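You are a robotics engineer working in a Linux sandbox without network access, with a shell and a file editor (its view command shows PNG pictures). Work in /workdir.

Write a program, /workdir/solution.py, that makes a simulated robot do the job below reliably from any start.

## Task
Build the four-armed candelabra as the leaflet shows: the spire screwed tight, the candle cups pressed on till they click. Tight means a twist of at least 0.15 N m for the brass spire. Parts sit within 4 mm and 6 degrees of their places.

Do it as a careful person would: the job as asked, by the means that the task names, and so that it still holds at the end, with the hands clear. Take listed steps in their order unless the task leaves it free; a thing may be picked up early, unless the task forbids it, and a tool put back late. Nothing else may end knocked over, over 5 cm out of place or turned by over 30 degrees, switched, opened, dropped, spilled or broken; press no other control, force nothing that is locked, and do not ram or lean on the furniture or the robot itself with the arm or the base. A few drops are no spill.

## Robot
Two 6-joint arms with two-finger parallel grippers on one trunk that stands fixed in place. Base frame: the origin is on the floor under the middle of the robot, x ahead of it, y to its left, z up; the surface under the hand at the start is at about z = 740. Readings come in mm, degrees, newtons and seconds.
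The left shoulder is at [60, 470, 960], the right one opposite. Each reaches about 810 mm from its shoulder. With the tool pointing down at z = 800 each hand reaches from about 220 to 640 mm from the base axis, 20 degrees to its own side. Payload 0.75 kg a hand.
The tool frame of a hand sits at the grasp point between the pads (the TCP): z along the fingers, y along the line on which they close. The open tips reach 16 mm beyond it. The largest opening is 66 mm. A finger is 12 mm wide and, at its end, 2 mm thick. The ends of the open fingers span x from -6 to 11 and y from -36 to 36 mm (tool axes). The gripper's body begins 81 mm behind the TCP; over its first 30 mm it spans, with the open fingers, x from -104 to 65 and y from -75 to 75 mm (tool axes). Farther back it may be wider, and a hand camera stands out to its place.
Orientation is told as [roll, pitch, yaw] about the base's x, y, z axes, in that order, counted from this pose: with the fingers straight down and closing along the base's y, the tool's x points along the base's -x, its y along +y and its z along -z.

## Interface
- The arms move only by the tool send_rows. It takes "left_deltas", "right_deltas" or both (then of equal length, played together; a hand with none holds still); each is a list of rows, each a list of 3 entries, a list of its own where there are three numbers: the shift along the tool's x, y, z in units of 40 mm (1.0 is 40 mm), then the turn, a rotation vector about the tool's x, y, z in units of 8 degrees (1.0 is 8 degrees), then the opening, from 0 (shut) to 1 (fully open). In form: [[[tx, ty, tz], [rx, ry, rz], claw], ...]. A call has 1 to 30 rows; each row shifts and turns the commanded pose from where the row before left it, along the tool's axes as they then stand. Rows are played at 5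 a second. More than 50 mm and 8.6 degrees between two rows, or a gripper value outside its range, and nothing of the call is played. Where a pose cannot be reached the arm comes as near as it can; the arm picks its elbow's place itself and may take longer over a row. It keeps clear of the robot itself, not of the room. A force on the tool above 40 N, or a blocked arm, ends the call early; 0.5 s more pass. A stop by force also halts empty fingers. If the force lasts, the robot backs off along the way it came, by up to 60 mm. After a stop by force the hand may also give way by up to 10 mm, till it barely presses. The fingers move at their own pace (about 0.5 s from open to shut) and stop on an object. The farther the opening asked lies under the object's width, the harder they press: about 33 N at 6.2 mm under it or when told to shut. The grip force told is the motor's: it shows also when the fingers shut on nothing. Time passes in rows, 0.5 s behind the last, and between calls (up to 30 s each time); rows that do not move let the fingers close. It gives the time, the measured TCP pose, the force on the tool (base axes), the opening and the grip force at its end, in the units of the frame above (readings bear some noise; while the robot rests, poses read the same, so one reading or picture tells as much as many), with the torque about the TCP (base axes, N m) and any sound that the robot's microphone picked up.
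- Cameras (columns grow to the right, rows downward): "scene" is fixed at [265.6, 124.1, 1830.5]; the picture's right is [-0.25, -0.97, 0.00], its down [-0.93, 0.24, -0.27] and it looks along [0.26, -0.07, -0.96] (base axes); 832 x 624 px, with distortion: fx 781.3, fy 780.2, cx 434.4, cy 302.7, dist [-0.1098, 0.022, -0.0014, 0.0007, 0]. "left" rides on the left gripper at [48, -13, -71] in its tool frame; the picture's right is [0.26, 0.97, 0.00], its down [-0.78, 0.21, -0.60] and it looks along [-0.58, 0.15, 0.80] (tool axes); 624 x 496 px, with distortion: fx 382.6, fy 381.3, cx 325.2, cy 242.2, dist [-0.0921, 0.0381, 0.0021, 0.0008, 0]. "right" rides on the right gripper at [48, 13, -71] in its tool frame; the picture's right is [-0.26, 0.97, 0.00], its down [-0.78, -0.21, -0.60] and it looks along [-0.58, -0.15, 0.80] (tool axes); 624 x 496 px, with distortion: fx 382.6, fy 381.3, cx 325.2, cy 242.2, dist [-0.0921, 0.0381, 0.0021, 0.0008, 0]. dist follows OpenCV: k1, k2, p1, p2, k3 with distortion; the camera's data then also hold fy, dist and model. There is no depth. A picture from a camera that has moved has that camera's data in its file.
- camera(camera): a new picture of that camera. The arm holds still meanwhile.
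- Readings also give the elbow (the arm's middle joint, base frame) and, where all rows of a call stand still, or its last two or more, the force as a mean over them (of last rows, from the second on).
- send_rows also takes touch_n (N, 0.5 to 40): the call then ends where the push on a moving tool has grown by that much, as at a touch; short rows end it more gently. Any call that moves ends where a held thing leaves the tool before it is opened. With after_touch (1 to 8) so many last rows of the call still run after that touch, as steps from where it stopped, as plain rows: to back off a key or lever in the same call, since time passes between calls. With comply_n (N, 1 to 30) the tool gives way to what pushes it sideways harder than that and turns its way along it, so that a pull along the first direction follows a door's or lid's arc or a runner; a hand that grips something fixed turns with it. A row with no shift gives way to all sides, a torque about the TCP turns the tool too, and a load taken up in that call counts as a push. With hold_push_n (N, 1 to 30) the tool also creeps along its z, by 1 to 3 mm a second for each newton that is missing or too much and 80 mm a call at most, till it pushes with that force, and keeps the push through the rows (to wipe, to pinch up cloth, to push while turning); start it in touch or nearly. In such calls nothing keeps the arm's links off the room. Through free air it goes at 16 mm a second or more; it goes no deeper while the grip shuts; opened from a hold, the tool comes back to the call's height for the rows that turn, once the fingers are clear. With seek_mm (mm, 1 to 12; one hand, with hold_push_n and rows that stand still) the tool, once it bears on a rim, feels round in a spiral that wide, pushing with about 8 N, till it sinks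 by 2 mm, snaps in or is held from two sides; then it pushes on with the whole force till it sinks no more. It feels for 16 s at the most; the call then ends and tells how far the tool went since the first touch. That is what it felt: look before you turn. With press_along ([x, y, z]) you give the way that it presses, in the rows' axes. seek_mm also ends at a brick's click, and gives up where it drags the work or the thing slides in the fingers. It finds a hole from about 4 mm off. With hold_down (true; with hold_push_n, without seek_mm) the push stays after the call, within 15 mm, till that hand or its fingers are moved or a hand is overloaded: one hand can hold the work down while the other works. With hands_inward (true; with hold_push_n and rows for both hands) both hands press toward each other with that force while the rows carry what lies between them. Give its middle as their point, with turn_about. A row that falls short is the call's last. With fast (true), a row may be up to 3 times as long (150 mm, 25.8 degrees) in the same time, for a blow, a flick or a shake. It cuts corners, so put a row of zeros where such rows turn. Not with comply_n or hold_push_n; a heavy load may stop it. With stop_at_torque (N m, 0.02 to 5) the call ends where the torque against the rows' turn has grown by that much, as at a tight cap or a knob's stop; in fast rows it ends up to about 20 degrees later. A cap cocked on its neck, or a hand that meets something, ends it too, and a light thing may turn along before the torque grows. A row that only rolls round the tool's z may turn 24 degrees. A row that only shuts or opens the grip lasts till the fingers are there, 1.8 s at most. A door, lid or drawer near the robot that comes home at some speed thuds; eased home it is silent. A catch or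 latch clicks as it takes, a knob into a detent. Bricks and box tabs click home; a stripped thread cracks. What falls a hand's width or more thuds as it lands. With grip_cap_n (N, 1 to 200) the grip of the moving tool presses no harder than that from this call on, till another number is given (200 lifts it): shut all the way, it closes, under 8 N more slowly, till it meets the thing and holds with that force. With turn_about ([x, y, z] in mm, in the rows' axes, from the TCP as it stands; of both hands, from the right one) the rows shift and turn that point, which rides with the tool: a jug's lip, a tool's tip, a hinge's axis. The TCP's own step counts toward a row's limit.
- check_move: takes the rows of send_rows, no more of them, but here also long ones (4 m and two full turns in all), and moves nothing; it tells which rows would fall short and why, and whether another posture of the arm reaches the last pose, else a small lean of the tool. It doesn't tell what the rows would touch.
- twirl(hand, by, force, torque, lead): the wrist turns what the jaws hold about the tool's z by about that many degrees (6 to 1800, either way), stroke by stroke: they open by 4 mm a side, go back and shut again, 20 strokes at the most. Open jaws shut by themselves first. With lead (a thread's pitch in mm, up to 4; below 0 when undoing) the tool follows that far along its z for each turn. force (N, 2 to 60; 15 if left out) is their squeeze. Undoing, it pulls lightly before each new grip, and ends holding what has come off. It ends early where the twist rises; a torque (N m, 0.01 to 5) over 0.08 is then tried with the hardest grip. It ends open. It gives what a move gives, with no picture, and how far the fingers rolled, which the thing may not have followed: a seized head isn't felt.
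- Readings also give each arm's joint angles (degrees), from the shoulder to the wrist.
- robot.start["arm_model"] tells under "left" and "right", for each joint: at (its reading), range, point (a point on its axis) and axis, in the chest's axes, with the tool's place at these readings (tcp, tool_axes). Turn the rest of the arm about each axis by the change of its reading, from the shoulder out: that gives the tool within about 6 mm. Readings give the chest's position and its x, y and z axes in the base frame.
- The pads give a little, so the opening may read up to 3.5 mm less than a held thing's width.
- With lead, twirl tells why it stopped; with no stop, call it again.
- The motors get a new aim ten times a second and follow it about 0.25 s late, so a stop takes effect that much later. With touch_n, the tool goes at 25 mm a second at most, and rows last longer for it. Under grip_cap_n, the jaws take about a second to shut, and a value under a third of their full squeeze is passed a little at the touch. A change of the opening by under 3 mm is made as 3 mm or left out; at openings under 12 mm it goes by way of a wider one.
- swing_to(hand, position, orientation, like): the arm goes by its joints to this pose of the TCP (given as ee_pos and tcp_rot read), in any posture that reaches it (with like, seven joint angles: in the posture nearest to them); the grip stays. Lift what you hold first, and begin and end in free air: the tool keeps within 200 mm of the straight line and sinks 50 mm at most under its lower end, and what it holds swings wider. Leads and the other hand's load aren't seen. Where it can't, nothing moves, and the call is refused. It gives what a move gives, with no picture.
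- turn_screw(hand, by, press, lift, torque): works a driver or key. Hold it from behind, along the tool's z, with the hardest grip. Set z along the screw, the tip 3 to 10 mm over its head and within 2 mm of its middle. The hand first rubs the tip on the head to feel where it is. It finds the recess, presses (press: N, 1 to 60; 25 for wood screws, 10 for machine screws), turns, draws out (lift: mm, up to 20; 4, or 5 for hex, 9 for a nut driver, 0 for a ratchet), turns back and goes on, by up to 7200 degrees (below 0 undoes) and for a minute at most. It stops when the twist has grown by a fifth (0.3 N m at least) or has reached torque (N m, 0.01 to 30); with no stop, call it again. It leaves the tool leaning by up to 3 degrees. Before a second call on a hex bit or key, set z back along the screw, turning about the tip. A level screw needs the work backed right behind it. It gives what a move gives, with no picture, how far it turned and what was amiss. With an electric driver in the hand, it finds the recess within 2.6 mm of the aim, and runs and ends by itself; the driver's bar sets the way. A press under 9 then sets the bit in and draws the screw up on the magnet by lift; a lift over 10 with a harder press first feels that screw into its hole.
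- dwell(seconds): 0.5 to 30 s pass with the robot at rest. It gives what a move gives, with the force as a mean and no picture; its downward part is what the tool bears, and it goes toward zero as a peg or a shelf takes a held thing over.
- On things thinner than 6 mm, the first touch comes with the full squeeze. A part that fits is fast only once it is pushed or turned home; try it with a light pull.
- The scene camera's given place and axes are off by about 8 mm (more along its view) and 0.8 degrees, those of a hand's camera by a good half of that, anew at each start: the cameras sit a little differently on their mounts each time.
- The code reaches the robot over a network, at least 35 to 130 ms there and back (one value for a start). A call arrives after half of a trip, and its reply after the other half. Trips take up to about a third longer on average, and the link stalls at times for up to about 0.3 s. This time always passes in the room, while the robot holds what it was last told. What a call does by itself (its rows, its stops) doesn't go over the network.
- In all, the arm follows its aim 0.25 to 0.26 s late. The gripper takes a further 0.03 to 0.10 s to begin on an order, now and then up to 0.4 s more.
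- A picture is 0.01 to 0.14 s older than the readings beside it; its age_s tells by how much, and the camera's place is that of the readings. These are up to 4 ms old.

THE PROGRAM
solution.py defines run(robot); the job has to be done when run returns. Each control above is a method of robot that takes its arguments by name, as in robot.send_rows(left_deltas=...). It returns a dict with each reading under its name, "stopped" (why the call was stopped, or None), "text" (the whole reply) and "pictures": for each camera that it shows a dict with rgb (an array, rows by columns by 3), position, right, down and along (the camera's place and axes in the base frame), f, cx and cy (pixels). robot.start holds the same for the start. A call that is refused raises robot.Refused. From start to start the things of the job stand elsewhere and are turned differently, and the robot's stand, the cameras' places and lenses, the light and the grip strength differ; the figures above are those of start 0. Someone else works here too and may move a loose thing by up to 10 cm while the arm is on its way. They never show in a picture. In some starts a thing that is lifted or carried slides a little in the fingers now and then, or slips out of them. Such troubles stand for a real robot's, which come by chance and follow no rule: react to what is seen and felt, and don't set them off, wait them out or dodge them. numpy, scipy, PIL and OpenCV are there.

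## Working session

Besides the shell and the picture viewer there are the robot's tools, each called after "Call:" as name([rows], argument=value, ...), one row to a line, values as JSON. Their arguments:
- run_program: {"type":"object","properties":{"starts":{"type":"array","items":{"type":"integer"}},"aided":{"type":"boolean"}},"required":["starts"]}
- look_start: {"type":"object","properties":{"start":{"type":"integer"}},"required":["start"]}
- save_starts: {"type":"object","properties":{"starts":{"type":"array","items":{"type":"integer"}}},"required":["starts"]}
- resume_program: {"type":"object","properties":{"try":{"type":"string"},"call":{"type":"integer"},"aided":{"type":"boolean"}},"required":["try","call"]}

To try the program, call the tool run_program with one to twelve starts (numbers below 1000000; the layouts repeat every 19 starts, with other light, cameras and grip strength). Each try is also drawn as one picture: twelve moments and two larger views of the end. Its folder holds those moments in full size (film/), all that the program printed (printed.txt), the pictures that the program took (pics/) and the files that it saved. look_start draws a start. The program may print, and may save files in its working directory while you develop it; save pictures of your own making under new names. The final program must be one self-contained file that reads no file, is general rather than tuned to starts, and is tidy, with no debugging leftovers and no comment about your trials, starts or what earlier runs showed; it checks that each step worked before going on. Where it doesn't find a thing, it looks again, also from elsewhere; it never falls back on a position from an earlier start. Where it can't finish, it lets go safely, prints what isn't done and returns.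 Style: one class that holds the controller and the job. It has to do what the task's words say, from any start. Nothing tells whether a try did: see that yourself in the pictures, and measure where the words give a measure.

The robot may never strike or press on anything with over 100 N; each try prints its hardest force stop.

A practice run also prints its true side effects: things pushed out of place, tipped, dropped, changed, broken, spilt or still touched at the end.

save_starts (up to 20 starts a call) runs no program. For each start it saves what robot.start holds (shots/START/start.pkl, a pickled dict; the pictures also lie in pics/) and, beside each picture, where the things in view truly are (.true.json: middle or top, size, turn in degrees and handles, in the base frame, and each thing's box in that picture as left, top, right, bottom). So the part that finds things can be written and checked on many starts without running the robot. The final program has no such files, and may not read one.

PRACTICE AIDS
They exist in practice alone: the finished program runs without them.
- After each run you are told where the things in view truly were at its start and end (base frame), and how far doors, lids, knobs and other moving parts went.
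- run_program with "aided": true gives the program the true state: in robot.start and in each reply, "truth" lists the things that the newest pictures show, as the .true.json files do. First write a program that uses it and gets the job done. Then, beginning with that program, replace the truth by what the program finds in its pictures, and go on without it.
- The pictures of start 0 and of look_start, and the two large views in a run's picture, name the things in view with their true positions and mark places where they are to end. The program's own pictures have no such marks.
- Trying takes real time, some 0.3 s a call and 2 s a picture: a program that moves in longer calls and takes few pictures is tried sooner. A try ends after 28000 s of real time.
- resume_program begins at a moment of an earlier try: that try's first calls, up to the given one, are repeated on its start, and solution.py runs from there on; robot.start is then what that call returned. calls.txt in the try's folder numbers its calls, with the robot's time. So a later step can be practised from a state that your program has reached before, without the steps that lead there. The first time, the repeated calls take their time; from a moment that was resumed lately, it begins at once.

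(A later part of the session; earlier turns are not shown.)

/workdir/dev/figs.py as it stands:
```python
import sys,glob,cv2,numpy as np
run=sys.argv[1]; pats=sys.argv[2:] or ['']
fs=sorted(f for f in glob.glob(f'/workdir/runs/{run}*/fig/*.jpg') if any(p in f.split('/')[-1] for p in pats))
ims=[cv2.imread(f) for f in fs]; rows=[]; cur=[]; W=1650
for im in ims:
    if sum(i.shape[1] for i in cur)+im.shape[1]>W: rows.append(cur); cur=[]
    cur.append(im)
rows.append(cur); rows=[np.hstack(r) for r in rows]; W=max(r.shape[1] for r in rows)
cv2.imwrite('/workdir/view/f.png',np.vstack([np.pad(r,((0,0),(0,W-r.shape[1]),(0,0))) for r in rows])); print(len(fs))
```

View /workdir/view/f.png

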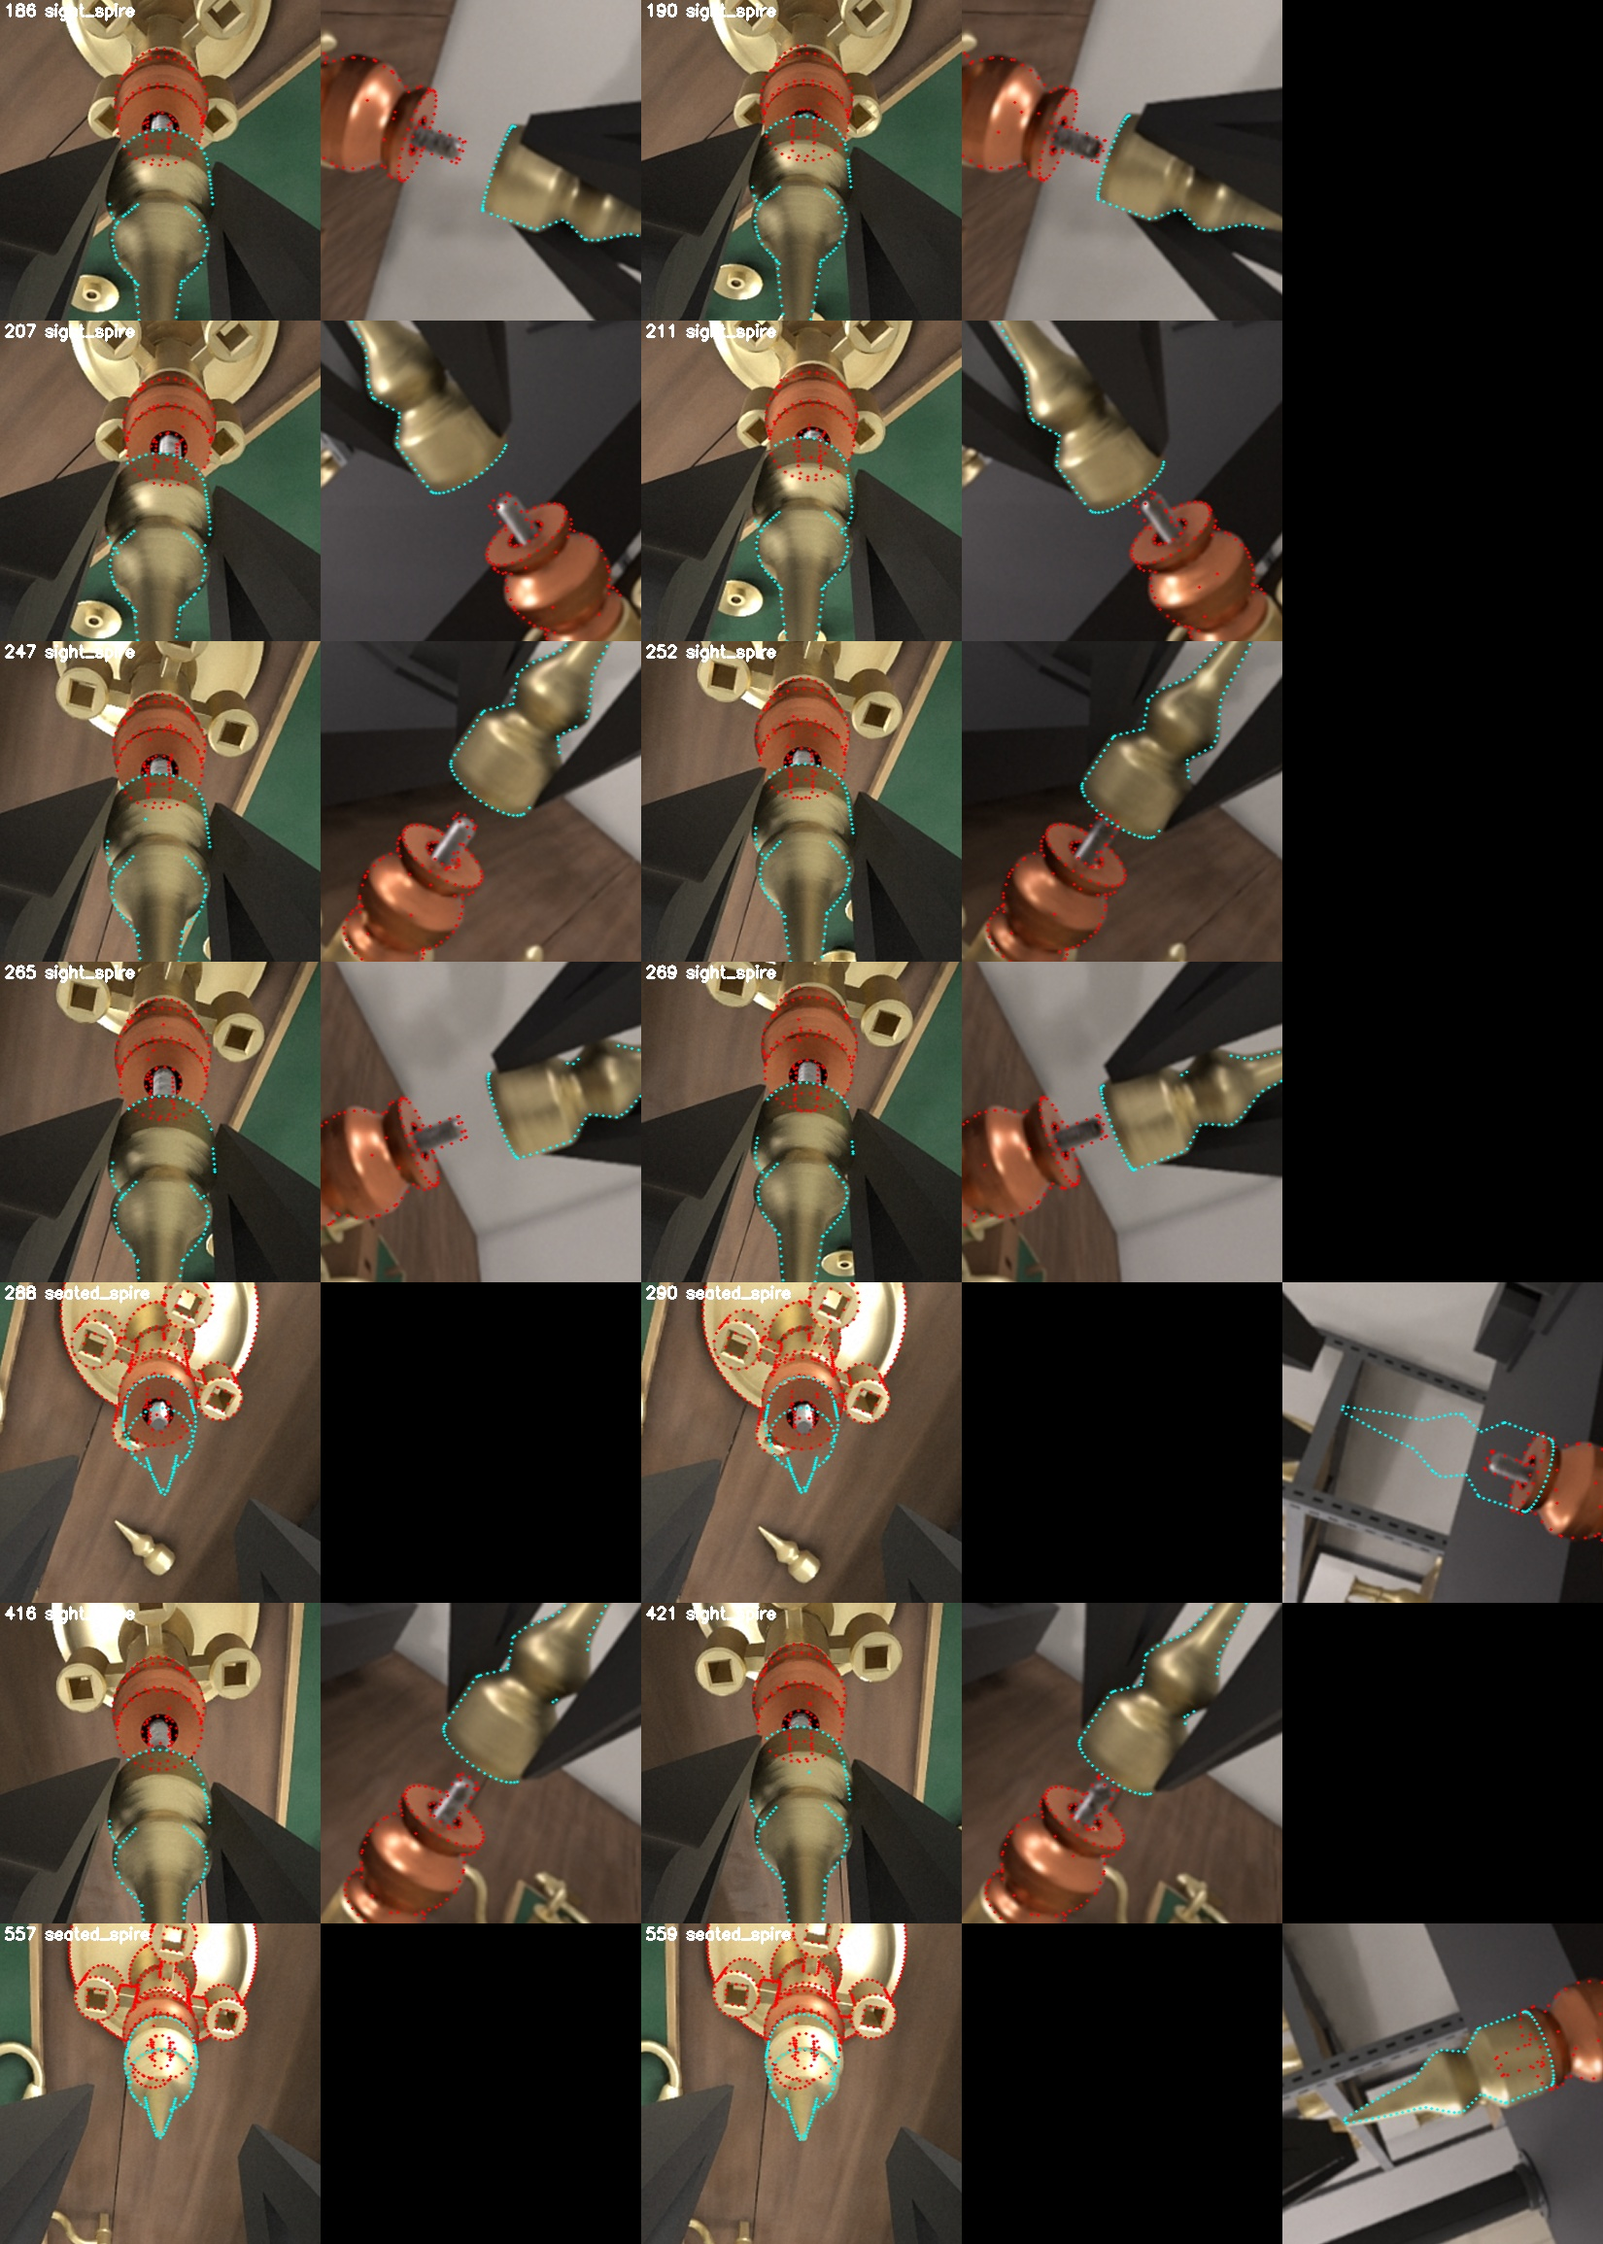

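```bash
cd /workdir; awk -F'[][]' '$2>=559' runs/029_start9/log.txt | grep -vE "work sup" | cut -c1-200 | sed 's/  */ /g' | head -150
```

```text
[559] SEATED spire 0.0 sup 0.29/309 [ 0.8 -0.3 -0. ][-0.1 -0.6 -0. ]
[559] take arm [514. 170. 782.] left tilt 18 20 w 17.0 score 0.5 seat t=1062
[565] refit arm [0.76, 0.76, 0.7] [-0.2 0. -0.3][ 0.6 -0.2 -0.2] low 11.4
[569] gripped 14.1
[571] held arm gap 14.1 moved 6.1 sup 0.22/103 max 0.22 [ 2.3 0.4 -2.2][-1.5 1.2 2.4]
[575] held arm gap 14.1 moved 3.5 sup 0.30/252 max 0.30 [ 0.5 0.1 -1.8][ 1.3 -2.9 1.5]
[575] sight seat 0.22/223 [ 0.1 0.3 -0.2][-0.1 -0.1 0.1] held 0.30/382 [ 0.1 0.3 -0.5][ 1. -0.1 0.1] at [ 1.9 1.7 28.6]
[581] slide 22.0 [-0.2 -0.4 26. ] [ 0.3 -0.2 13.2] [0.4 0. 1.5] [0.7 0.2 0.1]
[581] let go gap 14.1
[586] SEATED arm 0.8 sup 0.31/483 [ 1. -0.5 0.8][ 1.8 -0.4 -0.2]
[586] take arm [347. 253. 761.] left tilt 39 40 w 16.5 score 0.6 seat t=1106
[592] refit arm [0.72, 0.7, 0.74] [-0.6 -0.6 -0.8][-0.2 0.6 -0.1] low -0.1
[596] gripped 14.2
[598] held arm gap 14.2 moved 3.9 sup 0.29/149 max 0.33 [-0.6 0.2 -3.5][-0.5 -1.1 0.8]
[602] held arm gap 14.2 moved 2.2 sup 0.28/312 max 0.28 [-0.4 0.2 1.2][ 1. 1.5 -0.6]
[602] sight seat 0.22/394 [ 0. -0. 0.2][ 0.1 -0.3 -0.1] held 0.27/471 [ 0.1 0. -0.4][ 0.2 -0.6 0.6] at [-3.7 3. 27.5]
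[607] held arm gap 14.2 moved 1.2 sup 0.29/315 max 0.31 [-0.4 0.1 0.1][ 0. -1.9 0.4]
[607] sight seat 0.22/388 [-0.1 0.1 0.1][ 0.3 -0.2 0.1] held 0.29/468 [0.1 0. 0. ][-0. -0.2 -0. ] at [ 1.1 -0. 23. ]
[611] held arm gap 14.2 moved 0.6 sup 0.31/316 max 0.31 [-0.3 0.1 0.1][0. 0.4 0.4]
[611] sight seat 0.23/380 [ 0. -0.2 0. ][ 0.3 -0.1 0.1] held 0.30/475 [-0. 0. -0.][ 0.1 -0.1 -0. ] at [ 0.8 -0.4 25.9]
[619] slide 22.0 [ 0.7 -0. 26.6] [ 0. 0. 17.2] [ 0.3 -1.1 11. ] [ 0.1 -0.9 9.9] [ 0.5 -0.7 8.8] [0. 0. 5.6] [ 0.1 -0. -0.3]
[619] let go gap 14.2
[624] SEATED arm 0.4 sup 0.28/339 [ 0.1 0.1 -0.4][-0.7 2.1 0.1]
[624] take arm [444. 381. 750.] left tilt 56 30 w 16.7 score -1.3 rest t=1162
[629] refit arm [0.84, 0.84, 0.81] [-1.3 -1.1 -0.8][ 0.4 -0.6 0.5] low 0.7
[633] gripped 15.6
[635] held arm gap 15.6 moved 2.5 sup 0.26/181 max 0.28 [ 1.6 -0.1 -0.8][-0.5 1.2 0.4]
[635] set down [515. 319. 782.] 29
[637] held arm gap 15.4 moved 0.6 sup 0.34/179 max 0.34 [ 0.3 -0.1 -0.5][-0.1 -0.2 0.1]
[637] sight seat 0.34/121 [ 0.5 -0.7 0.5][ 0.2 -0.4 0.2] held 0.36/180 [ 0.1 -0. -0.3][ 0. -0.1 0. ] at [ 5. -2.2 33.3]
[641] held arm gap 15.4 moved 0.5 sup 0.32/184 max 0.33 [ 0.1 -0.1 0. ][0.2 0.7 0.1]
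[641] sight seat 0.37/119 [ 0.7 -1. 0.6][ 0.2 -0.4 0.2] held 0.32/184 [ 0.1 -0. -0.1][-0.1 0.1 0.1] at [ 0.3 -1.3 26. ]
[647] slide 22.0 [ 1.1 0.6 25.1] [ 0.7 -2.1 16.2] [ 0.2 -1.4 7.6] [ 0.8 -1. -1.6]
[647] let go gap 15.3
[650] take arm [513. 322. 782.] left tilt 11 10 w 16.5 score 0.6 seat t=1203
[654] refit arm [0.73, 0.73, 0.83] [ 0.9 -1.1 -3. ][-1.3 -4.1 -0.5] low 11.0
[656] refit arm [0.69, 0.7, 0.8] [ 0.1 -0. 0.1][ 0.1 -0.1 0. ] low 11.2
[660] gripped 15.4
[662] held arm gap 15.4 moved 4.5 sup 0.32/50 max 0.32 [0.9 0. 0.3][-0.7 2.6 -0.1]
[666] held arm gap 15.4 moved 1.2 sup 0.38/185 max 0.38 [-0.2 -0. 0.2][ 1. -0.3 0.4]
[666] sight seat 0.22/230 [ 0. 0.3 -0.2][-0.1 -0.1 0. ] held 0.38/282 [ 0. -0. -0.][ 0.1 -0. 0.1] at [ 1.3 0.1 26.3]
[673] slide 22.0 [ 0.7 -0.7 24.5] [ 0.4 0.1 13.7] [2. 0.4 5.8] [2.9 1.1 2.5] [3.1 1.7 1.2]
[673] let go gap 15.1
[678] SEATED arm 0.3 sup 0.33/360 [0.6 0. 0.3][-0.6 -2. 0.4]
[678] take arm [470. 83. 757.] left tilt 42 40 w 16.8 score -1.0 rest t=1250
[683] refit arm [0.83, 0.83, 0.88] [0.1 0.3 0.2][ 0.7 -0.6 0.1] low 1.8
[687] gripped 16.1
[689] held arm gap 16.1 moved 3.6 sup 0.33/79 max 0.33 [-1. -0. -0.3][ 2.2 2.3 -0.3]
[689] set down [515. 269. 782.] 38
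[694] held arm gap 15.9 moved 1.5 sup 0.37/248 max 0.37 [-0.1 -0.1 -0.2][ 0.1 -2.5 -0.6]
[694] sight seat 0.32/355 [-0.7 1.1 0.6][-0.1 -0.3 -0.1] held 0.37/371 [ 0. -0.1 -0. ][-0.1 -0.1 -0. ] at [-2.7 4.2 30.4]
[699] held arm gap 15.9 moved 0.4 sup 0.35/256 max 0.36 [ 0. 0. -0.1][-0.2 0.3 0.1]
[699] sight seat 0.30/333 [-0.6 0.9 0.4][-0.1 -0.2 -0.1] held 0.37/382 [ 0. -0. -0.][-0. -0. 0.] at [-3.6 0.6 23.7]
[704] held arm gap 15.9 moved 0.2 sup 0.35/253 max 0.35 [-0.1 0. 0. ][ 0. -0.2 -0. ]
[704] sight seat 0.31/351 [-0.5 1. 0.5][-0.1 -0.2 -0.1] held 0.36/382 [0. 0. 0.][ 0. -0. -0.] at [ 5.2 -0.7 31.3]
[716] slide 22.0 [ 0.7 0.5 28.6] [-8.4 -0.2 14.9] [ 0.8 -3.3 11.1] [ 2.5 -3.3 10.9] [-1.8 -0.7 11.9] [ 0.8 -1.5 11.3] [-3.6 -1.5 11.8] [-2.8 -1.5 6.2] [-3. -1.2 3.7] [-2.9 -2.5 -0.8]
[716] let go gap 17.2
[719] take arm [510. 270. 783.] left tilt 11 10 w 16.2 score 0.6 seat t=1317
[724] refit arm [0.05, 0.1, 0.15] [0. 0. 0.][0. 0. 0.] low 12.6
[724] TROUBLE the arm is not where it was | advance fetch take take refit refit lose
[739] search 7 (0.75,) 1s arm[501 274 789] missing {}
[739] take arm [501. 274. 789.] left tilt 17 20 w 16.1 score 0.6 seat t=1353
[743] refit arm [0.87, 0.88, 0.97] [-0. 0.1 -1. ][-0.5 0.2 -0.1] low -1.1
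[747] gripped 12.6
[749] held arm gap 12.4 moved 48.9 sup 0.24/90 max 0.31 SWITCH 0.31/87 [-0.8 -0.8 -7.4][ 7.4 29.6 -3.4]
[749] set down [515. 319. 782.] 50
[753] held arm gap 12.6 moved 1.3 sup 0.13/202 max 0.13 [-0.2 -0. -0.7][-0.3 -0. -0.7]
[753] sight seat 0.25/246 [-0.5 -1.2 -0.3][-0.2 0.4 0.1] held 0.12/297 [ 0.1 -0. -0.5][0.1 0.1 0.2] at [-2.1 4.1 35.2]
[758] held arm gap 12.6 moved 0.6 sup 0.13/194 max 0.13 [ 0.1 0. -0.2][-0.4 0.1 -0.2]
[758] sight seat 0.24/240 [-0.4 -0.4 0.2][-0.1 0.5 -0. ] held 0.14/286 [0.1 0. 0.1][-0. 0.2 -0.1] at [ 2.7 1.6 27.2]
[763] held arm gap 12.6 moved 46.3 sup 0.14/198 max 0.22 SWITCH 0.22/192 [-10.2 -0.6 -1.1][ -4.5 -36.6 -0.2]
[763] TROUBLE the arm has shifted in the fingers | advance set_down set_down put_on sight sight check_grip
[766] held arm gap 12.4 moved 2.0 sup 0.11/67 max 0.12 [1.3 0. 0.9][-0.5 2.4 0. ]
[766] TROUBLE the candelabra is not where it was | advance install put_on sight sight follow_work follow_work
[766] set down [514. 169. 782.] 16
[770] held arm gap 12.2 moved 54.0 sup 0.06/211 max 0.13 SWITCH 0.13/186 [-9.9 -0.1 2.8][ 0.2 -43.2 -2.2]
[770] TROUBLE the arm has shifted in the fingers | advance put_aside set_down set_down put_on sight sight check_grip
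[770] set down [515. 319. 782.] 28
[774] held arm gap 12.2 moved 3.5 sup 0.07/84 max 0.08 [ 0.7 -0.1 0.9][-1.1 -1.8 -0.2]
[774] sight seat 0.29/248 [0.6 0.9 0.1][ 0.3 -0.4 -0.1] held 0.06/121 [-0.5 -0.1 0.1][-1. -0.6 -0.3] at [-53.9 248.4 58.9]
[775] STOP send_rows stopped in row 14 (left hand): the held thing left the tool; the commanded pose is now the measured one
[775] TROUBLE the arm has slipped out | advance put_aside set_down set_down put_on moved lose
[807] search 15 (0.7,) 7s arm[561 221 757] missing {}
[807] take arm [561. 221. 757.] left tilt 63 20 w 16.9 score -1.9 seat t=1495
[812] refit arm [0.86, 0.87, 0.63] [-0.6 -0.3 -0.1][ 0.1 -0.6 -0.7] low 1.8
[816] gripped 14.8
[818] held arm gap 14.8 moved 2.1 sup 0.32/131 max 0.33 [ 0.6 0.1 -1.7][0.3 0.9 0.6]
[823] held arm gap 14.8 moved 1.3 sup 0.30/301 max 0.30 [-0.4 -0. 1.1][-0.7 0.3 -1.2]
[823] sight seat 0.25/404 [ 0.3 -0.3 0.4][-0.5 0.4 -0.1] held 0.30/453 [ 0. 0. -0.][-0.1 -0. -0.1] at [-8.4 -4.9 39.2]
[828] held arm gap 14.8 moved 0.5 sup 0.29/305 max 0.29 [-0.3 -0. 0.3][ 0. -0.2 -0.1]
[828] sight seat 0.24/368 [ 0.2 -0. 0.6][-0.4 0.5 -0. ] held 0.30/455 [ 0.1 -0. -0.1][-0. 0. -0.] at [-2.8 -2. 27.6]
[832] held arm gap 14.8 moved 0.2 sup 0.30/303 max 0.30 [0. 0.1 0.1][ 0.1 -0. 0.1]
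[832] sight seat 0.25/361 [ 0.1 -0. 0.2][0.1 0. 0.1] held 0.30/454 [ 0.3 0.3 -0.2][ 0. -0. 0.1] at [-1.5 -0.4 26.8]
[838] slide 22.0 [ 1. -2.9 27.8] [ 0.2 -1.9 17.3] [ 0.2 -1. 7.3] [-0.5 0.4 -5.2]
[838] let go gap 14.5
[840] SOUND thud
[843] SEATED arm inf sup 0.06/322 [2.2 1.5 0.3][ 1.7 -1.2 1.4]
[846] SEATED arm inf sup 0.05/701 [ 2.5 1.1 -0.3][ 3.7 -2.3 -0. ]
[846] TROUBLE the arm has not stayed on its seat | advance install lose
[878] search 15 (0.7,) 7s arm[401 148 757] missing {}
[878] take arm [401. 148. 757.] left tilt 35 70 w 16.2 score 1.1 rest t=1637
[882] refit arm [0.74, 0.74, 0.83] [ 0.1 -0.3 -0.2][ 0. -0. -0.1] low 1.7
[886] gripped 13.7
[888] held arm gap 13.7 moved 4.0 sup 0.30/87 max 0.33 [-3.4 -0. 1.6][ 1.4 -0.7 -0.4]
[888] set down [515. 319. 782.] 69
[893] held arm gap 13.7 moved 2.1 sup 0.36/273 max 0.36 [-0.2 0.3 0.3][-1.5 1.2 0.1]
[893] sight seat 0.04/233 [ 1. -0. 0.6][-0. 0. 0.] held 0.35/406 [-0.1 0.1 0. ][-0.2 0.1 0. ] at [-3.2 0.7 29.5]
[898] held arm gap 13.7 moved 0.2 sup 0.37/268 max 0.37 [-0. 0. -0.][ 0.1 -0.1 -0. ]
[898] sight seat 0.05/238 [0.6 0.1 0.5][0. 0. 0.] held 0.36/403 [ 0.1 -0. -0. ][ 0.1 -0.1 -0. ] at [ 0.7 -0.4 29.6]
[904] slide 22.0 [ 1. 0.5 28.2] [ 0.3 0.6 18.9] [0.1 1.4 9.8] [ 0.3 -0.8 1.1]
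[904] let go gap 13.7
[907] take arm [517. 319. 785.] left tilt 0 0 w 16.6 score 2.7 seat t=1690
[912] refit arm [0.18, 0.31, 0.48] [ 6.1 -3. -6.1][-1.2 2.4 -0.5] low 9.6
[915] refit arm [0.29, 0.77, 1.0] [-0.3 -4. -9.5][ 4. 6.6 -6.6] low -0.0
[917] refit arm [0.78, 0.78, 0.85] [0. 0.2 0.1][-0.1 0.3 -0.4] low -0.0
[921] gripped 13.9
[923] held arm gap 13.9 moved 3.6 sup 0.31/47 max 0.31 [ 0.9 0. -0.5][ 0. 3.4 -0.1]
[928] held arm gap 13.9 moved 2.2 sup 0.35/178 max 0.36 [-0.6 0.2 0.3][-0.8 -1.4 -0.4]
[928] sight seat 0.25/251 [ 0.4 -0. -0.2][0.3 0.1 0.4] held 0.36/267 [0. 0.2 0.1][-0.4 0.2 -0.3] at [-6. -3.1 39.6]
[933] held arm gap 13.9 moved 0.4 sup 0.35/178 max 0.36 [-0.1 0.1 0.1][-0.1 0.2 0.1]
[933] sight seat 0.24/244 [ 0.3 -0.6 -0.4][0.3 0.1 0.3] held 0.36/264 [ 0.1 0.1 -0.1][-0. -0. 0.] at [-2.5 -1.7 29.4]
[938] held arm gap 13.9 moved 0.5 sup 0.34/175 max 0.37 [-0.3 0. 0.2][ 0. -0.4 -0.1]
[938] sight seat 0.26/249 [ 0.2 -0.4 -0.3][0.2 0.1 0.3] held 0.34/264 [ 0.1 -0. -0.1][-0.1 0.1 0. ] at [-1.7 -1.5 28.3]
[950] slide 22.0 [-0.5 0.1 27.6] [-1.1 0.1 16.7] [ 0.3 -1.4 9.9] [ 1.3 -2.9 6.4] [ 1.3 -2.5 5.8] [ 1.4 -3.4 6. ] [ 1.5 -0.9 4.8] [-0.9 -7.9 8.9] [-0.6 -1.3 9. ] [-0.1 -1.4 7.8] [ -4.1 -10.
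[955] held arm gap 13.7 moved 15.0 sup 0.17/156 max 0.23 SWITCH 0.23/187 [-3.1 -0. 1. ][ 0.9 10.5 3.7]
[955] TROUBLE the arm has shifted in the fingers | advance install put_on sight sight check_grip
[959] held arm gap 13.7 moved 11.7 sup 0.23/170 max 0.24 [ 2.1 0.1 -0.9][0.3 9.6 0.5]
[959] TROUBLE the arm has shifted in the fingers | advance install put_on sight sight check_grip
[963] held arm gap 13.5 moved 15.4 sup 0.12/199 max 0.26 SWITCH 0.26/199 [ 1.7 0.8 -1.3][ 0.6 13.3 0.6]
[963] TROUBLE the arm has shifted in the fingers | advance install put_on sight sight check_grip
[967] held arm gap 13.7 moved 3.6 sup 0.29/194 max 0.29 [ 0.7 -0. -0.1][-0.5 -2.2 1.8]
[967] TROUBLE the candelabra is not where it was | advance install put_on sight sight follow_work follow_work
[967] set down [514. 169. 782.] 23
[971] held arm gap 13.7 moved 2.7 sup 0.31/214 max 0.32 [ 1.2 -0.4 -1.2][1.1 0.1 1.9]
[971] sight seat 0.06/420 [ 1.3 -0.8 -0.6][0. 0.1 0.1] held 0.31/315 [ 0.6 -0.5 -0.6][ 1. 0.1 -0.5] at [ 2.2 11.5 33.6]
[976] held arm gap 13.7 moved 0.8 sup 0.32/212 max 0.35 [ 0.2 -0.2 -0.3][-0.2 -0.3 0.1]
[976] sight seat 0.04/362 [ 0.1 -1.1 -0.3][0.1 0. 0.1] held 0.33/332 [-0.1 -0.5 0. ][-0.6 0.5 0. ] at [ 2. 2.4 27.3]
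[981] held arm gap 13.7 moved 0.2 sup 0.34/215 max 0.35 [ 0.1 -0.1 -0. ][-0.1 -0. -0.1]
[981] sight seat 0.03/258 [ 0.5 0.8 -0.6][ 0.1 -0. 0. ] held 0.35/324 [ 0.1 -0. -0.3][ 0. -0. -0.1] at [-2.6 1.2 29.1]
[995] slide 22.0 [ 0.6 0.2 26.8] [-1.5 2.5 23.5] [-1.7 2.6 23.3] [-2.4 2.6 23.5] [-1.6 4.8 20.7] [-0.9 4.7 17.8] [-0.6 4.3 17.3] [-1.3 3.7 17.4] [-3. 1.1 13.8] [-3.8 0.7 8. ] [-4.2 -1.1 
[995] let go gap 13.5
[1030] search 15 (0.7,) 8s arm[518 170 789] missing {}
[1030] take arm [518. 170. 789.] left tilt 42 20 w 16.5 score 2.5 seat t=1948
[1034] refit arm [0.67, 0.68, 0.94] [-0.4 -0. -0.3][ 0.6 -0.6 0.7] low 0.6
[1038] gripped 14.5
[1040] held arm gap 14.5 moved 3.1 sup 0.36/128 max 0.37 [-0.9 0.1 -1.5][1.2 1.9 0.9]
[1045] held arm gap 14.5 moved 1.0 sup 0.30/265 max 0.30 [-0.2 -0. 0.9][-0.3 0. -0.7]
[1045] sight seat 0.21/279 [ 0.2 -0.1 -0.2][ 0.1 -0.2 0.2] held 0.30/393 [-0.1 0. 0.4][-0.2 0.1 -0.1] at [ 1. 1.2 28.4]
[1049] slide 22.0 [ 0.5 0.2 26.4] [ 1.8 -1.9 17.7] [ 5.4 -2.6 8.5] [ 8.2 -2.5 -2.9]
[1049] let go gap 14.2
```

```bash
cd /workdir; python3 dev/figs.py 029_start9 0704_ 0724_ 0739_ 0749_ 0763_ 0832_ 0843_ 0893_ 0938_ 0955_ 1045_
```

```text
11
```

View /workdir/view/f.png

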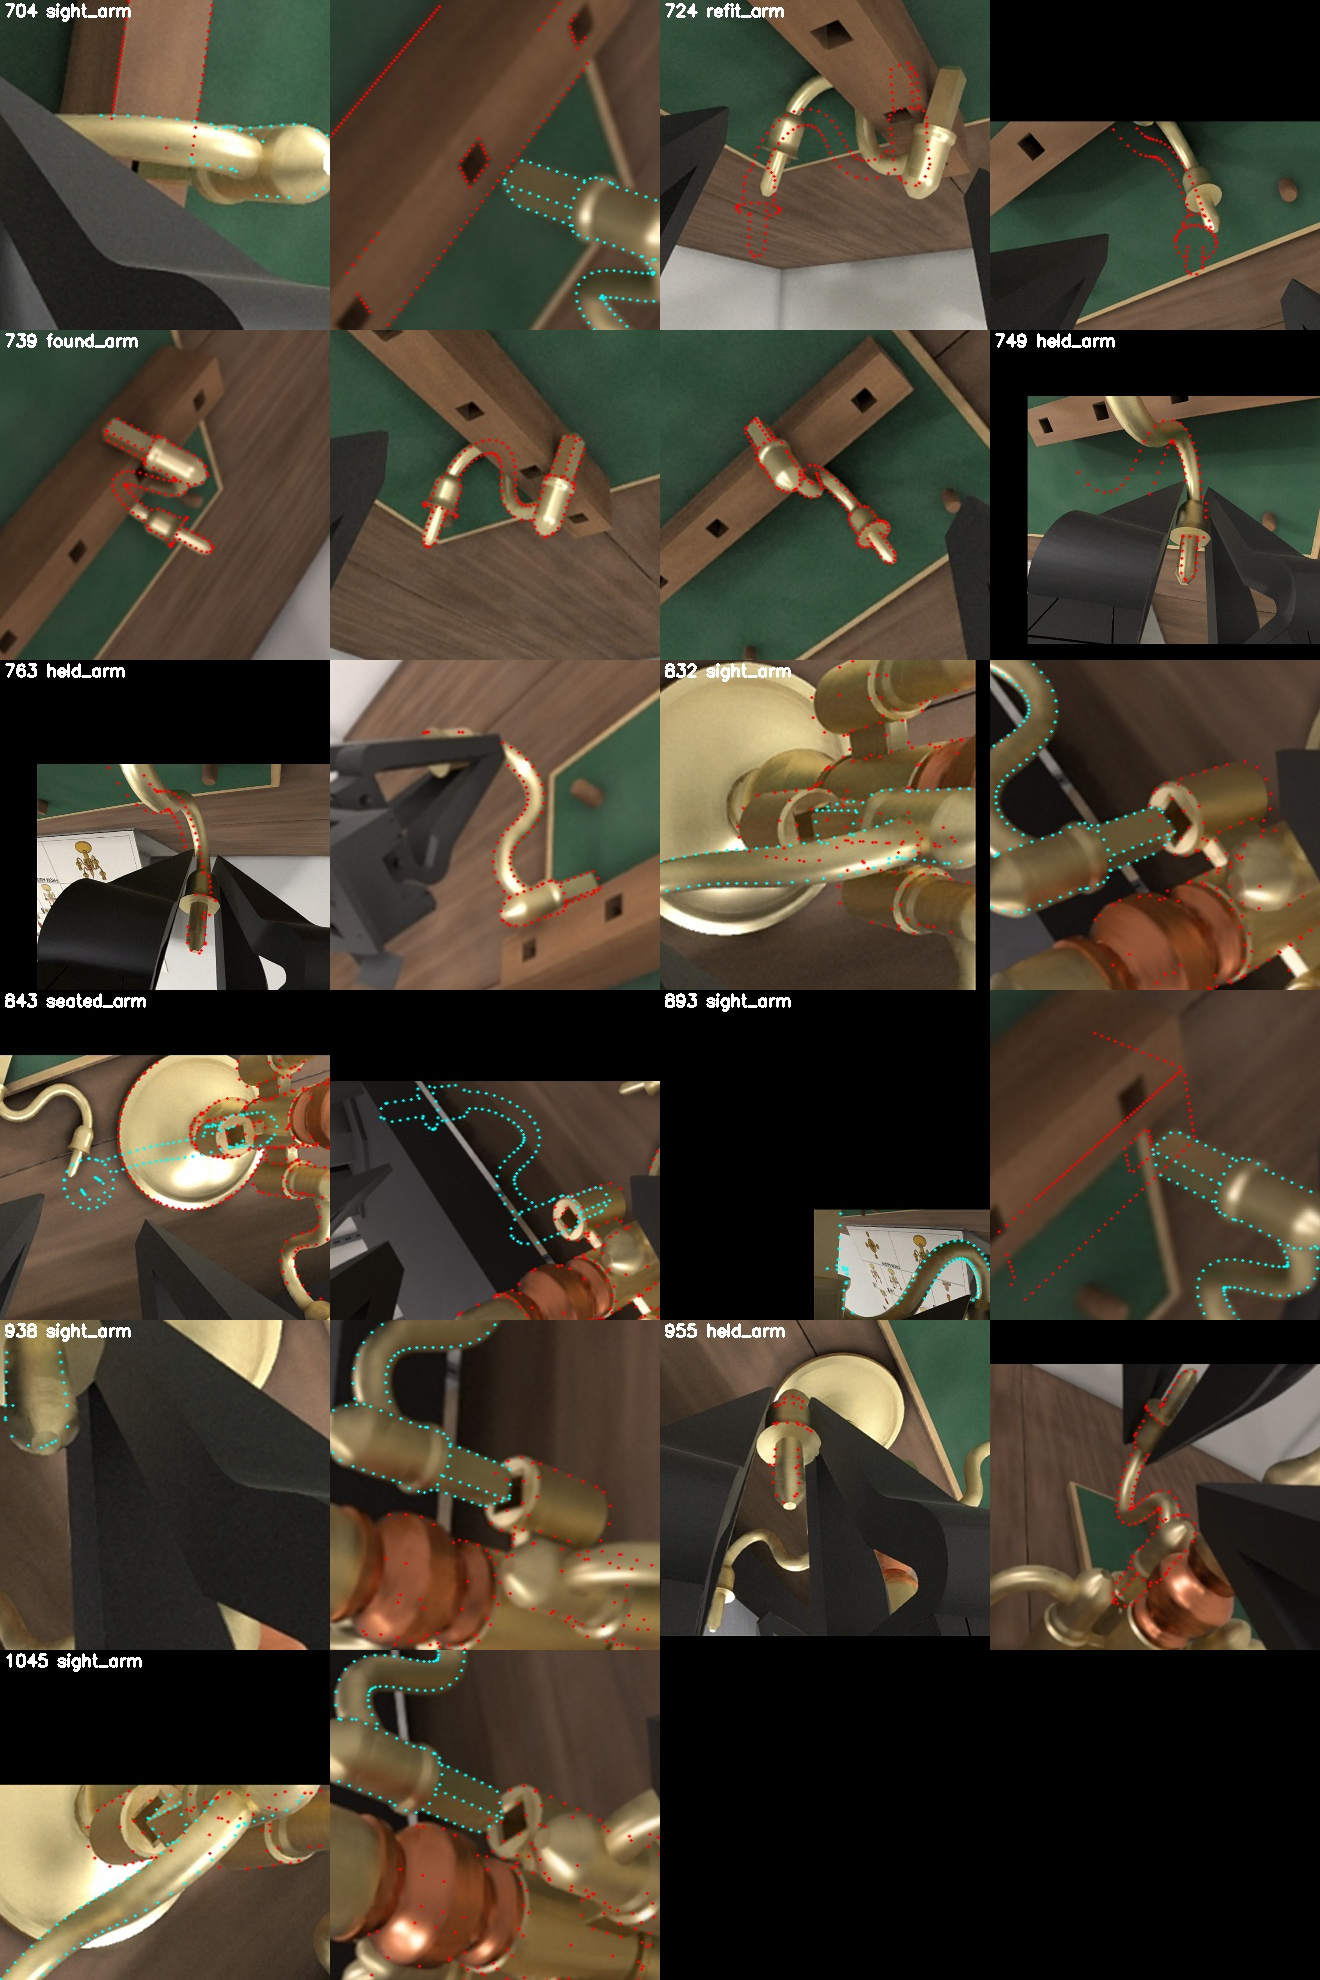

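```bash
cd /workdir/dev; cat calls.py; python3 calls.py 029_start9 l 819 840; python3 calls.py 029_start9 l 690 716
```

```text
from u import *
L=load(sys.argv[1]); h={'l':'left','r':'right'}[sys.argv[2]]; a0,a1=int(sys.argv[3]),int(sys.argv[4])
for n,c,a,r,arms in L['calls']:
    if a0<=n<=a1:
        q,cmd=arms[h]
        print(n,c[:5],a or '',f"t{r['time_s']}",forward(h,q)[:3,3],'cmd+',forward(h,cmd)[:3,3]-forward(h,q)[:3,3],np.degrees(q-cmd),'F',np.array(r.get(h+'_mean force') or r[h+'_wrist_force']),'T',r[h+'_ft_torque'],r[h+'_finger_gap'],r['stopped'] or '')
819 send_  t1636.1 [387.  149.7 907.5] cmd+ [-60.2 -43.5  41. ] [ -3.5   6.3   1.  -20.9  -1.6  48.8] F [ 1.6 -1.  -6.4] T [0.07, 0.04, 0.08] 14.8 
820 send_  t1638.4 [327.2 109.  928. ] cmd+ [-0.4 -2.8 20.5] [-0.5  2.8 -0.5  0.9  1.   0.3] F [ 0.6 -1.3 -5.9] T [0.04, -0.03, 0.1] 14.8 
821 send_  t1644.1 [327.6 108.2 929.8] cmd+ [-0.8 -2.  18.7] [-0.5  2.6 -0.6  0.9  0.9  0.2] F [ 1.6 -2.5 -4.5] T [0.03, 0.01, 0.09] 14.8 
824 send_  t1646.7 [325.9 111.7 923.5] cmd+ [-2.4  0.1 13.7] [-0.7  2.4 -1.1  1.4  1.  -0.3] F [ 4.2 -4.4 -1.7] T [-0.01, 0.04, -0.1] 14.8 
825 send_  t1647.9 [325.4 111.7 922.4] cmd+ [-2.5  0.6 14. ] [-0.6  2.5 -1.2  1.5  0.9 -0.3] F [ 5.2 -6.  -1.6] T [0.13, 0.12, 0.01] 14.8 
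826 send_  t1649.2 [324.9 113.5 920. ] cmd+ [-2.5 -0.  15.2] [-0.7  2.6 -1.1  1.5  0.8 -0.4] F [ 5.5 -6.9 -2. ] T [0.12, 0.13, 0.07] 14.8 
829 send_  t1651.6 [323.8 114.1 918.8] cmd+ [-1.8  1.  15.7] [-0.6  2.8 -1.3  1.9  1.  -0.4] F [ 5.4 -7.8 -3.1] T [0.09, 0.12, 0.09] 14.8 
830 send_  t1652.9 [323.6 115.3 918.8] cmd+ [-1.6  0.8 15.7] [-0.6  2.8 -1.3  1.9  1.1 -0.4] F [ 5.2 -7.9 -2.5] T [0.06, 0.13, 0.16] 14.8 
833 send_  t1655.3 [327.6 119.6 918.4] cmd+ [ 0.7  1.6 16.1] [-0.1  2.6 -0.9  1.   0.7  0.5] F [ 4.5 -8.5 -2.8] T [0.1, 0.11, 0.15] 14.8 
834 send_  t1656.6 [325.1 109.8 918.4] cmd+ [ 0.2 -2.7 10. ] [-0.4  1.3 -0.2  0.9  0.7  0.4] F [-4.2  6.9 -1.9] T [-0.06, -0.03, 0.07] 14.8 
835 send_  t1657.8 [326.7 117.4 919.7] cmd+ [-0.   2.3 15. ] [-0.1  2.7 -1.3  1.3  1.1 -0.2] F [ 5.  -7.5 -2.7] T [0.01, -0.02, -0.08] 14.8 
836 send_  t1659.7 [326.3 116.4 909.5] cmd+ [-4.6  1.4  1.1] [-0.7  1.1 -1.5  1.2  1.2 -0.3] F [0.6 1.2 6.1] T [-0.06, 0.07, -0.06] 14.8 
837 send_  t1661.6 [326.  116.4 899.6] cmd+ [-4.1  1.4  0.7] [-0.6  1.  -1.5  1.4  1.3 -0.6] F [0.6 1.6 6.5] T [-0.12, 0.14, -0.13] 14.8 
838 send_  t1663.4 [325.1 115.6 887.2] cmd+ [-3.1  2.1  3.2] [-0.5  1.3 -1.5  1.5  1.1 -0.5] F [ 2.  -0.8  3.1] T [0.01, 0.1, 0.01] 14.5 
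839 send_  t1664.2 [324.6 115.3 887.3] cmd+ [ 1.7 -2.5 12.3] [-0.3  1.6 -0.3  1.3  0.8  0.1] F [-4.   5.3 -2.4] T [-0.03, -0.02, 0.08] 14.5 
840 send_  t1665.8 [325.3 114.2 888.5] cmd+ [ 1.1 -1.4 11.1] [-0.3  1.7 -0.6  1.4  1.  -0.2] F [-3.4  4.2 -1.6] T [-0.1, -0.03, 0.03] 32.5 
690 send_  t1359.3 [600.6 285.2 867.6] cmd+ [ 4.3 -3.6 -9.3] [-0.1 -2.6  2.8 -0.6 -1.2 -0.4] F [0.6 0.  1. ] T [-0.06, 0.06, 0.03] 15.9 
691 send_  t1360.5 [595.8 286.3 845.8] cmd+ [ 9.1 -4.7 12.5] [-0.2 -0.4  2.9 -0.5 -1.  -0.5] F [-3.5 -0.1  1.3] T [-0.01, 0.03, -0.07] 15.9 
692 send_  t1366.2 [595.6 286.4 844.9] cmd+ [ 9.3 -4.8 13.4] [-0.2 -0.3  2.9 -0.5 -1.  -0.5] F [-3.4  0.   0.8] T [0.02, -0.03, -0.02] 15.9 
695 send_  t1368.5 [594.9 286.5 839.2] cmd+ [ 9.  -5.2 11.8] [-0.2 -0.6  3.  -0.7 -1.2 -0.1] F [-2.2  0.   1.8] T [0.11, -0.04, 0.12] 15.9 
696 send_  t1369.7 [594.3 286.  838.3] cmd+ [ 9.4 -7.2 12.7] [-0.4 -0.7  3.4 -0.6 -1.3 -1. ] F [-9.   0.7  1.6] T [0.13, -0.13, -0.09] 15.9 
697 send_  t1370.9 [594.3 286.  838.1] cmd+ [ 9.9 -8.1 13.3] [-0.5 -0.8  3.8 -0.6 -1.5 -1.1] F [-9.6  0.9  1.4] T [0.12, -0.14, -0.11] 15.9 
700 send_  t1373.3 [599.6 285.8 851.2] cmd+ [12.9 -7.8 30.6] [-0.5  1.3  3.1 -0.5 -0.6 -0.3] F [ 4.7 -0.9 -5.7] T [0.06, 0.01, 0.03] 15.9 
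701 send_  t1374.5 [594.8 285.4 840.1] cmd+ [ 9.8 -7.7 12.8] [-0.5 -0.5  3.3 -0.4 -0.9 -1.1] F [-7.7  0.8  0.9] T [0.01, -0.18, -0.02] 15.9 
702 send_  t1375.7 [600.9 286.6 849.5] cmd+ [11.6 -9.2 29.8] [-0.6  1.1  3.4 -0.5 -1.1 -0.9] F [ 5.4  0.2 -5.8] T [-0.03, -0.18, 0.0] 15.9 
705 send_  t1378.2 [587.1 286.7 834.7] cmd+ [ 7.1 -4.   6.8] [-0.2 -0.8  2.6 -0.4 -1.1 -0. ] F [ 1.4 -0.8  2.5] T [0.13, 0.02, 0.11] 15.8 
706 send_  t1379.6 [595.6 286.7 840.6] cmd+ [10.2 -8.9 14.4] [-0.6 -0.5  3.5 -0.6 -1.  -0.2] F [-12.    1.2   1.2] T [-0.05, -0.04, 0.12] 15.8 
707 send_  t1380.8 [597.8 286.3 845.5] cmd+ [13.3 -9.2 32.3] [-0.6  1.4  3.3 -0.5 -0.7 -0.9] F [ 0.8  0.5 -6.2] T [0.09, -0.16, -0.1] 15.8 
708 send_  t1382.6 [590.5 285.8 829.3] cmd+ [ 5.3 -7.4  6.2] [-0.6 -0.6  2.3 -0.2 -0.8 -0.1] F [-0.8  0.4  4.5] T [0.04, 0.3, -0.06] 15.6 
709 send_  t1384.5 [598.8 283.2 827.4] cmd+ [ 9.8 -5.8  7.3] [-0.5 -0.7  2.8 -0.1 -0.1  0.5] F [-8.9  1.7  7.1] T [0.08, 0.7, -0.18] 15.8 
710 send_  t1385.9 [600.2 283.2 827.7] cmd+ [12. -2.  7.] [-0.1 -1.   3.4  0.3 -0.3  0.5] F [-13.    1.1   7.9] T [0.02, 0.68, -0.05] 15.8 
711 send_  t1387.5 [595.6 287.8 828.6] cmd+ [ 5.9 -2.8 11.4] [-0.3  0.2  2.1  0.8 -0.9 -0. ] F [12.5 -1.7  2.3] T [-0.04, 0.42, -0.05] 15.6 
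712 send_  t1389.2 [598.9 282.  827.8] cmd+ [ 9.  -7.   8.2] [-0.6 -0.9  3.3  0.2 -0.7 -0.1] F [-12.5   1.9   6.9] T [0.01, 0.32, 0.01] 15.4 
713 send_  t1390.8 [594.1 290.  827.3] cmd+ [ 6.5 -3.9 14.3] [-0.3  0.6  1.7  0.2 -0.7 -0.5] F [11.6 -0.6  0.9] T [-0.02, 0.31, -0.17] 15.4 
714 send_  t1392.6 [596.3 281.3 821.4] cmd+ [ 5.  -8.7  3.7] [-0.9 -1.   2.8  0.4 -0.8  0.2] F [-8.8  1.1  7.4] T [0.06, 0.45, 0.11] 16.3 
715 send_  t1394.3 [595.5 286.2 819.3] cmd+ [ 7.1 -3.3 11.5] [-0.3  0.4  1.6  0.1 -0.3  0.4] F [11.6 -1.3  2.4] T [-0.02, 0.55, 0.01] 16.6 
716 send_  t1395.7 [596.  285.  814.4] cmd+ [ 4.3 -7.3  2.2] [-0.8 -1.   2.7  0.8 -0.9  0.1] F [-6.6  0.6  8.6] T [0.05, 0.51, 0.11] 17.2 
```

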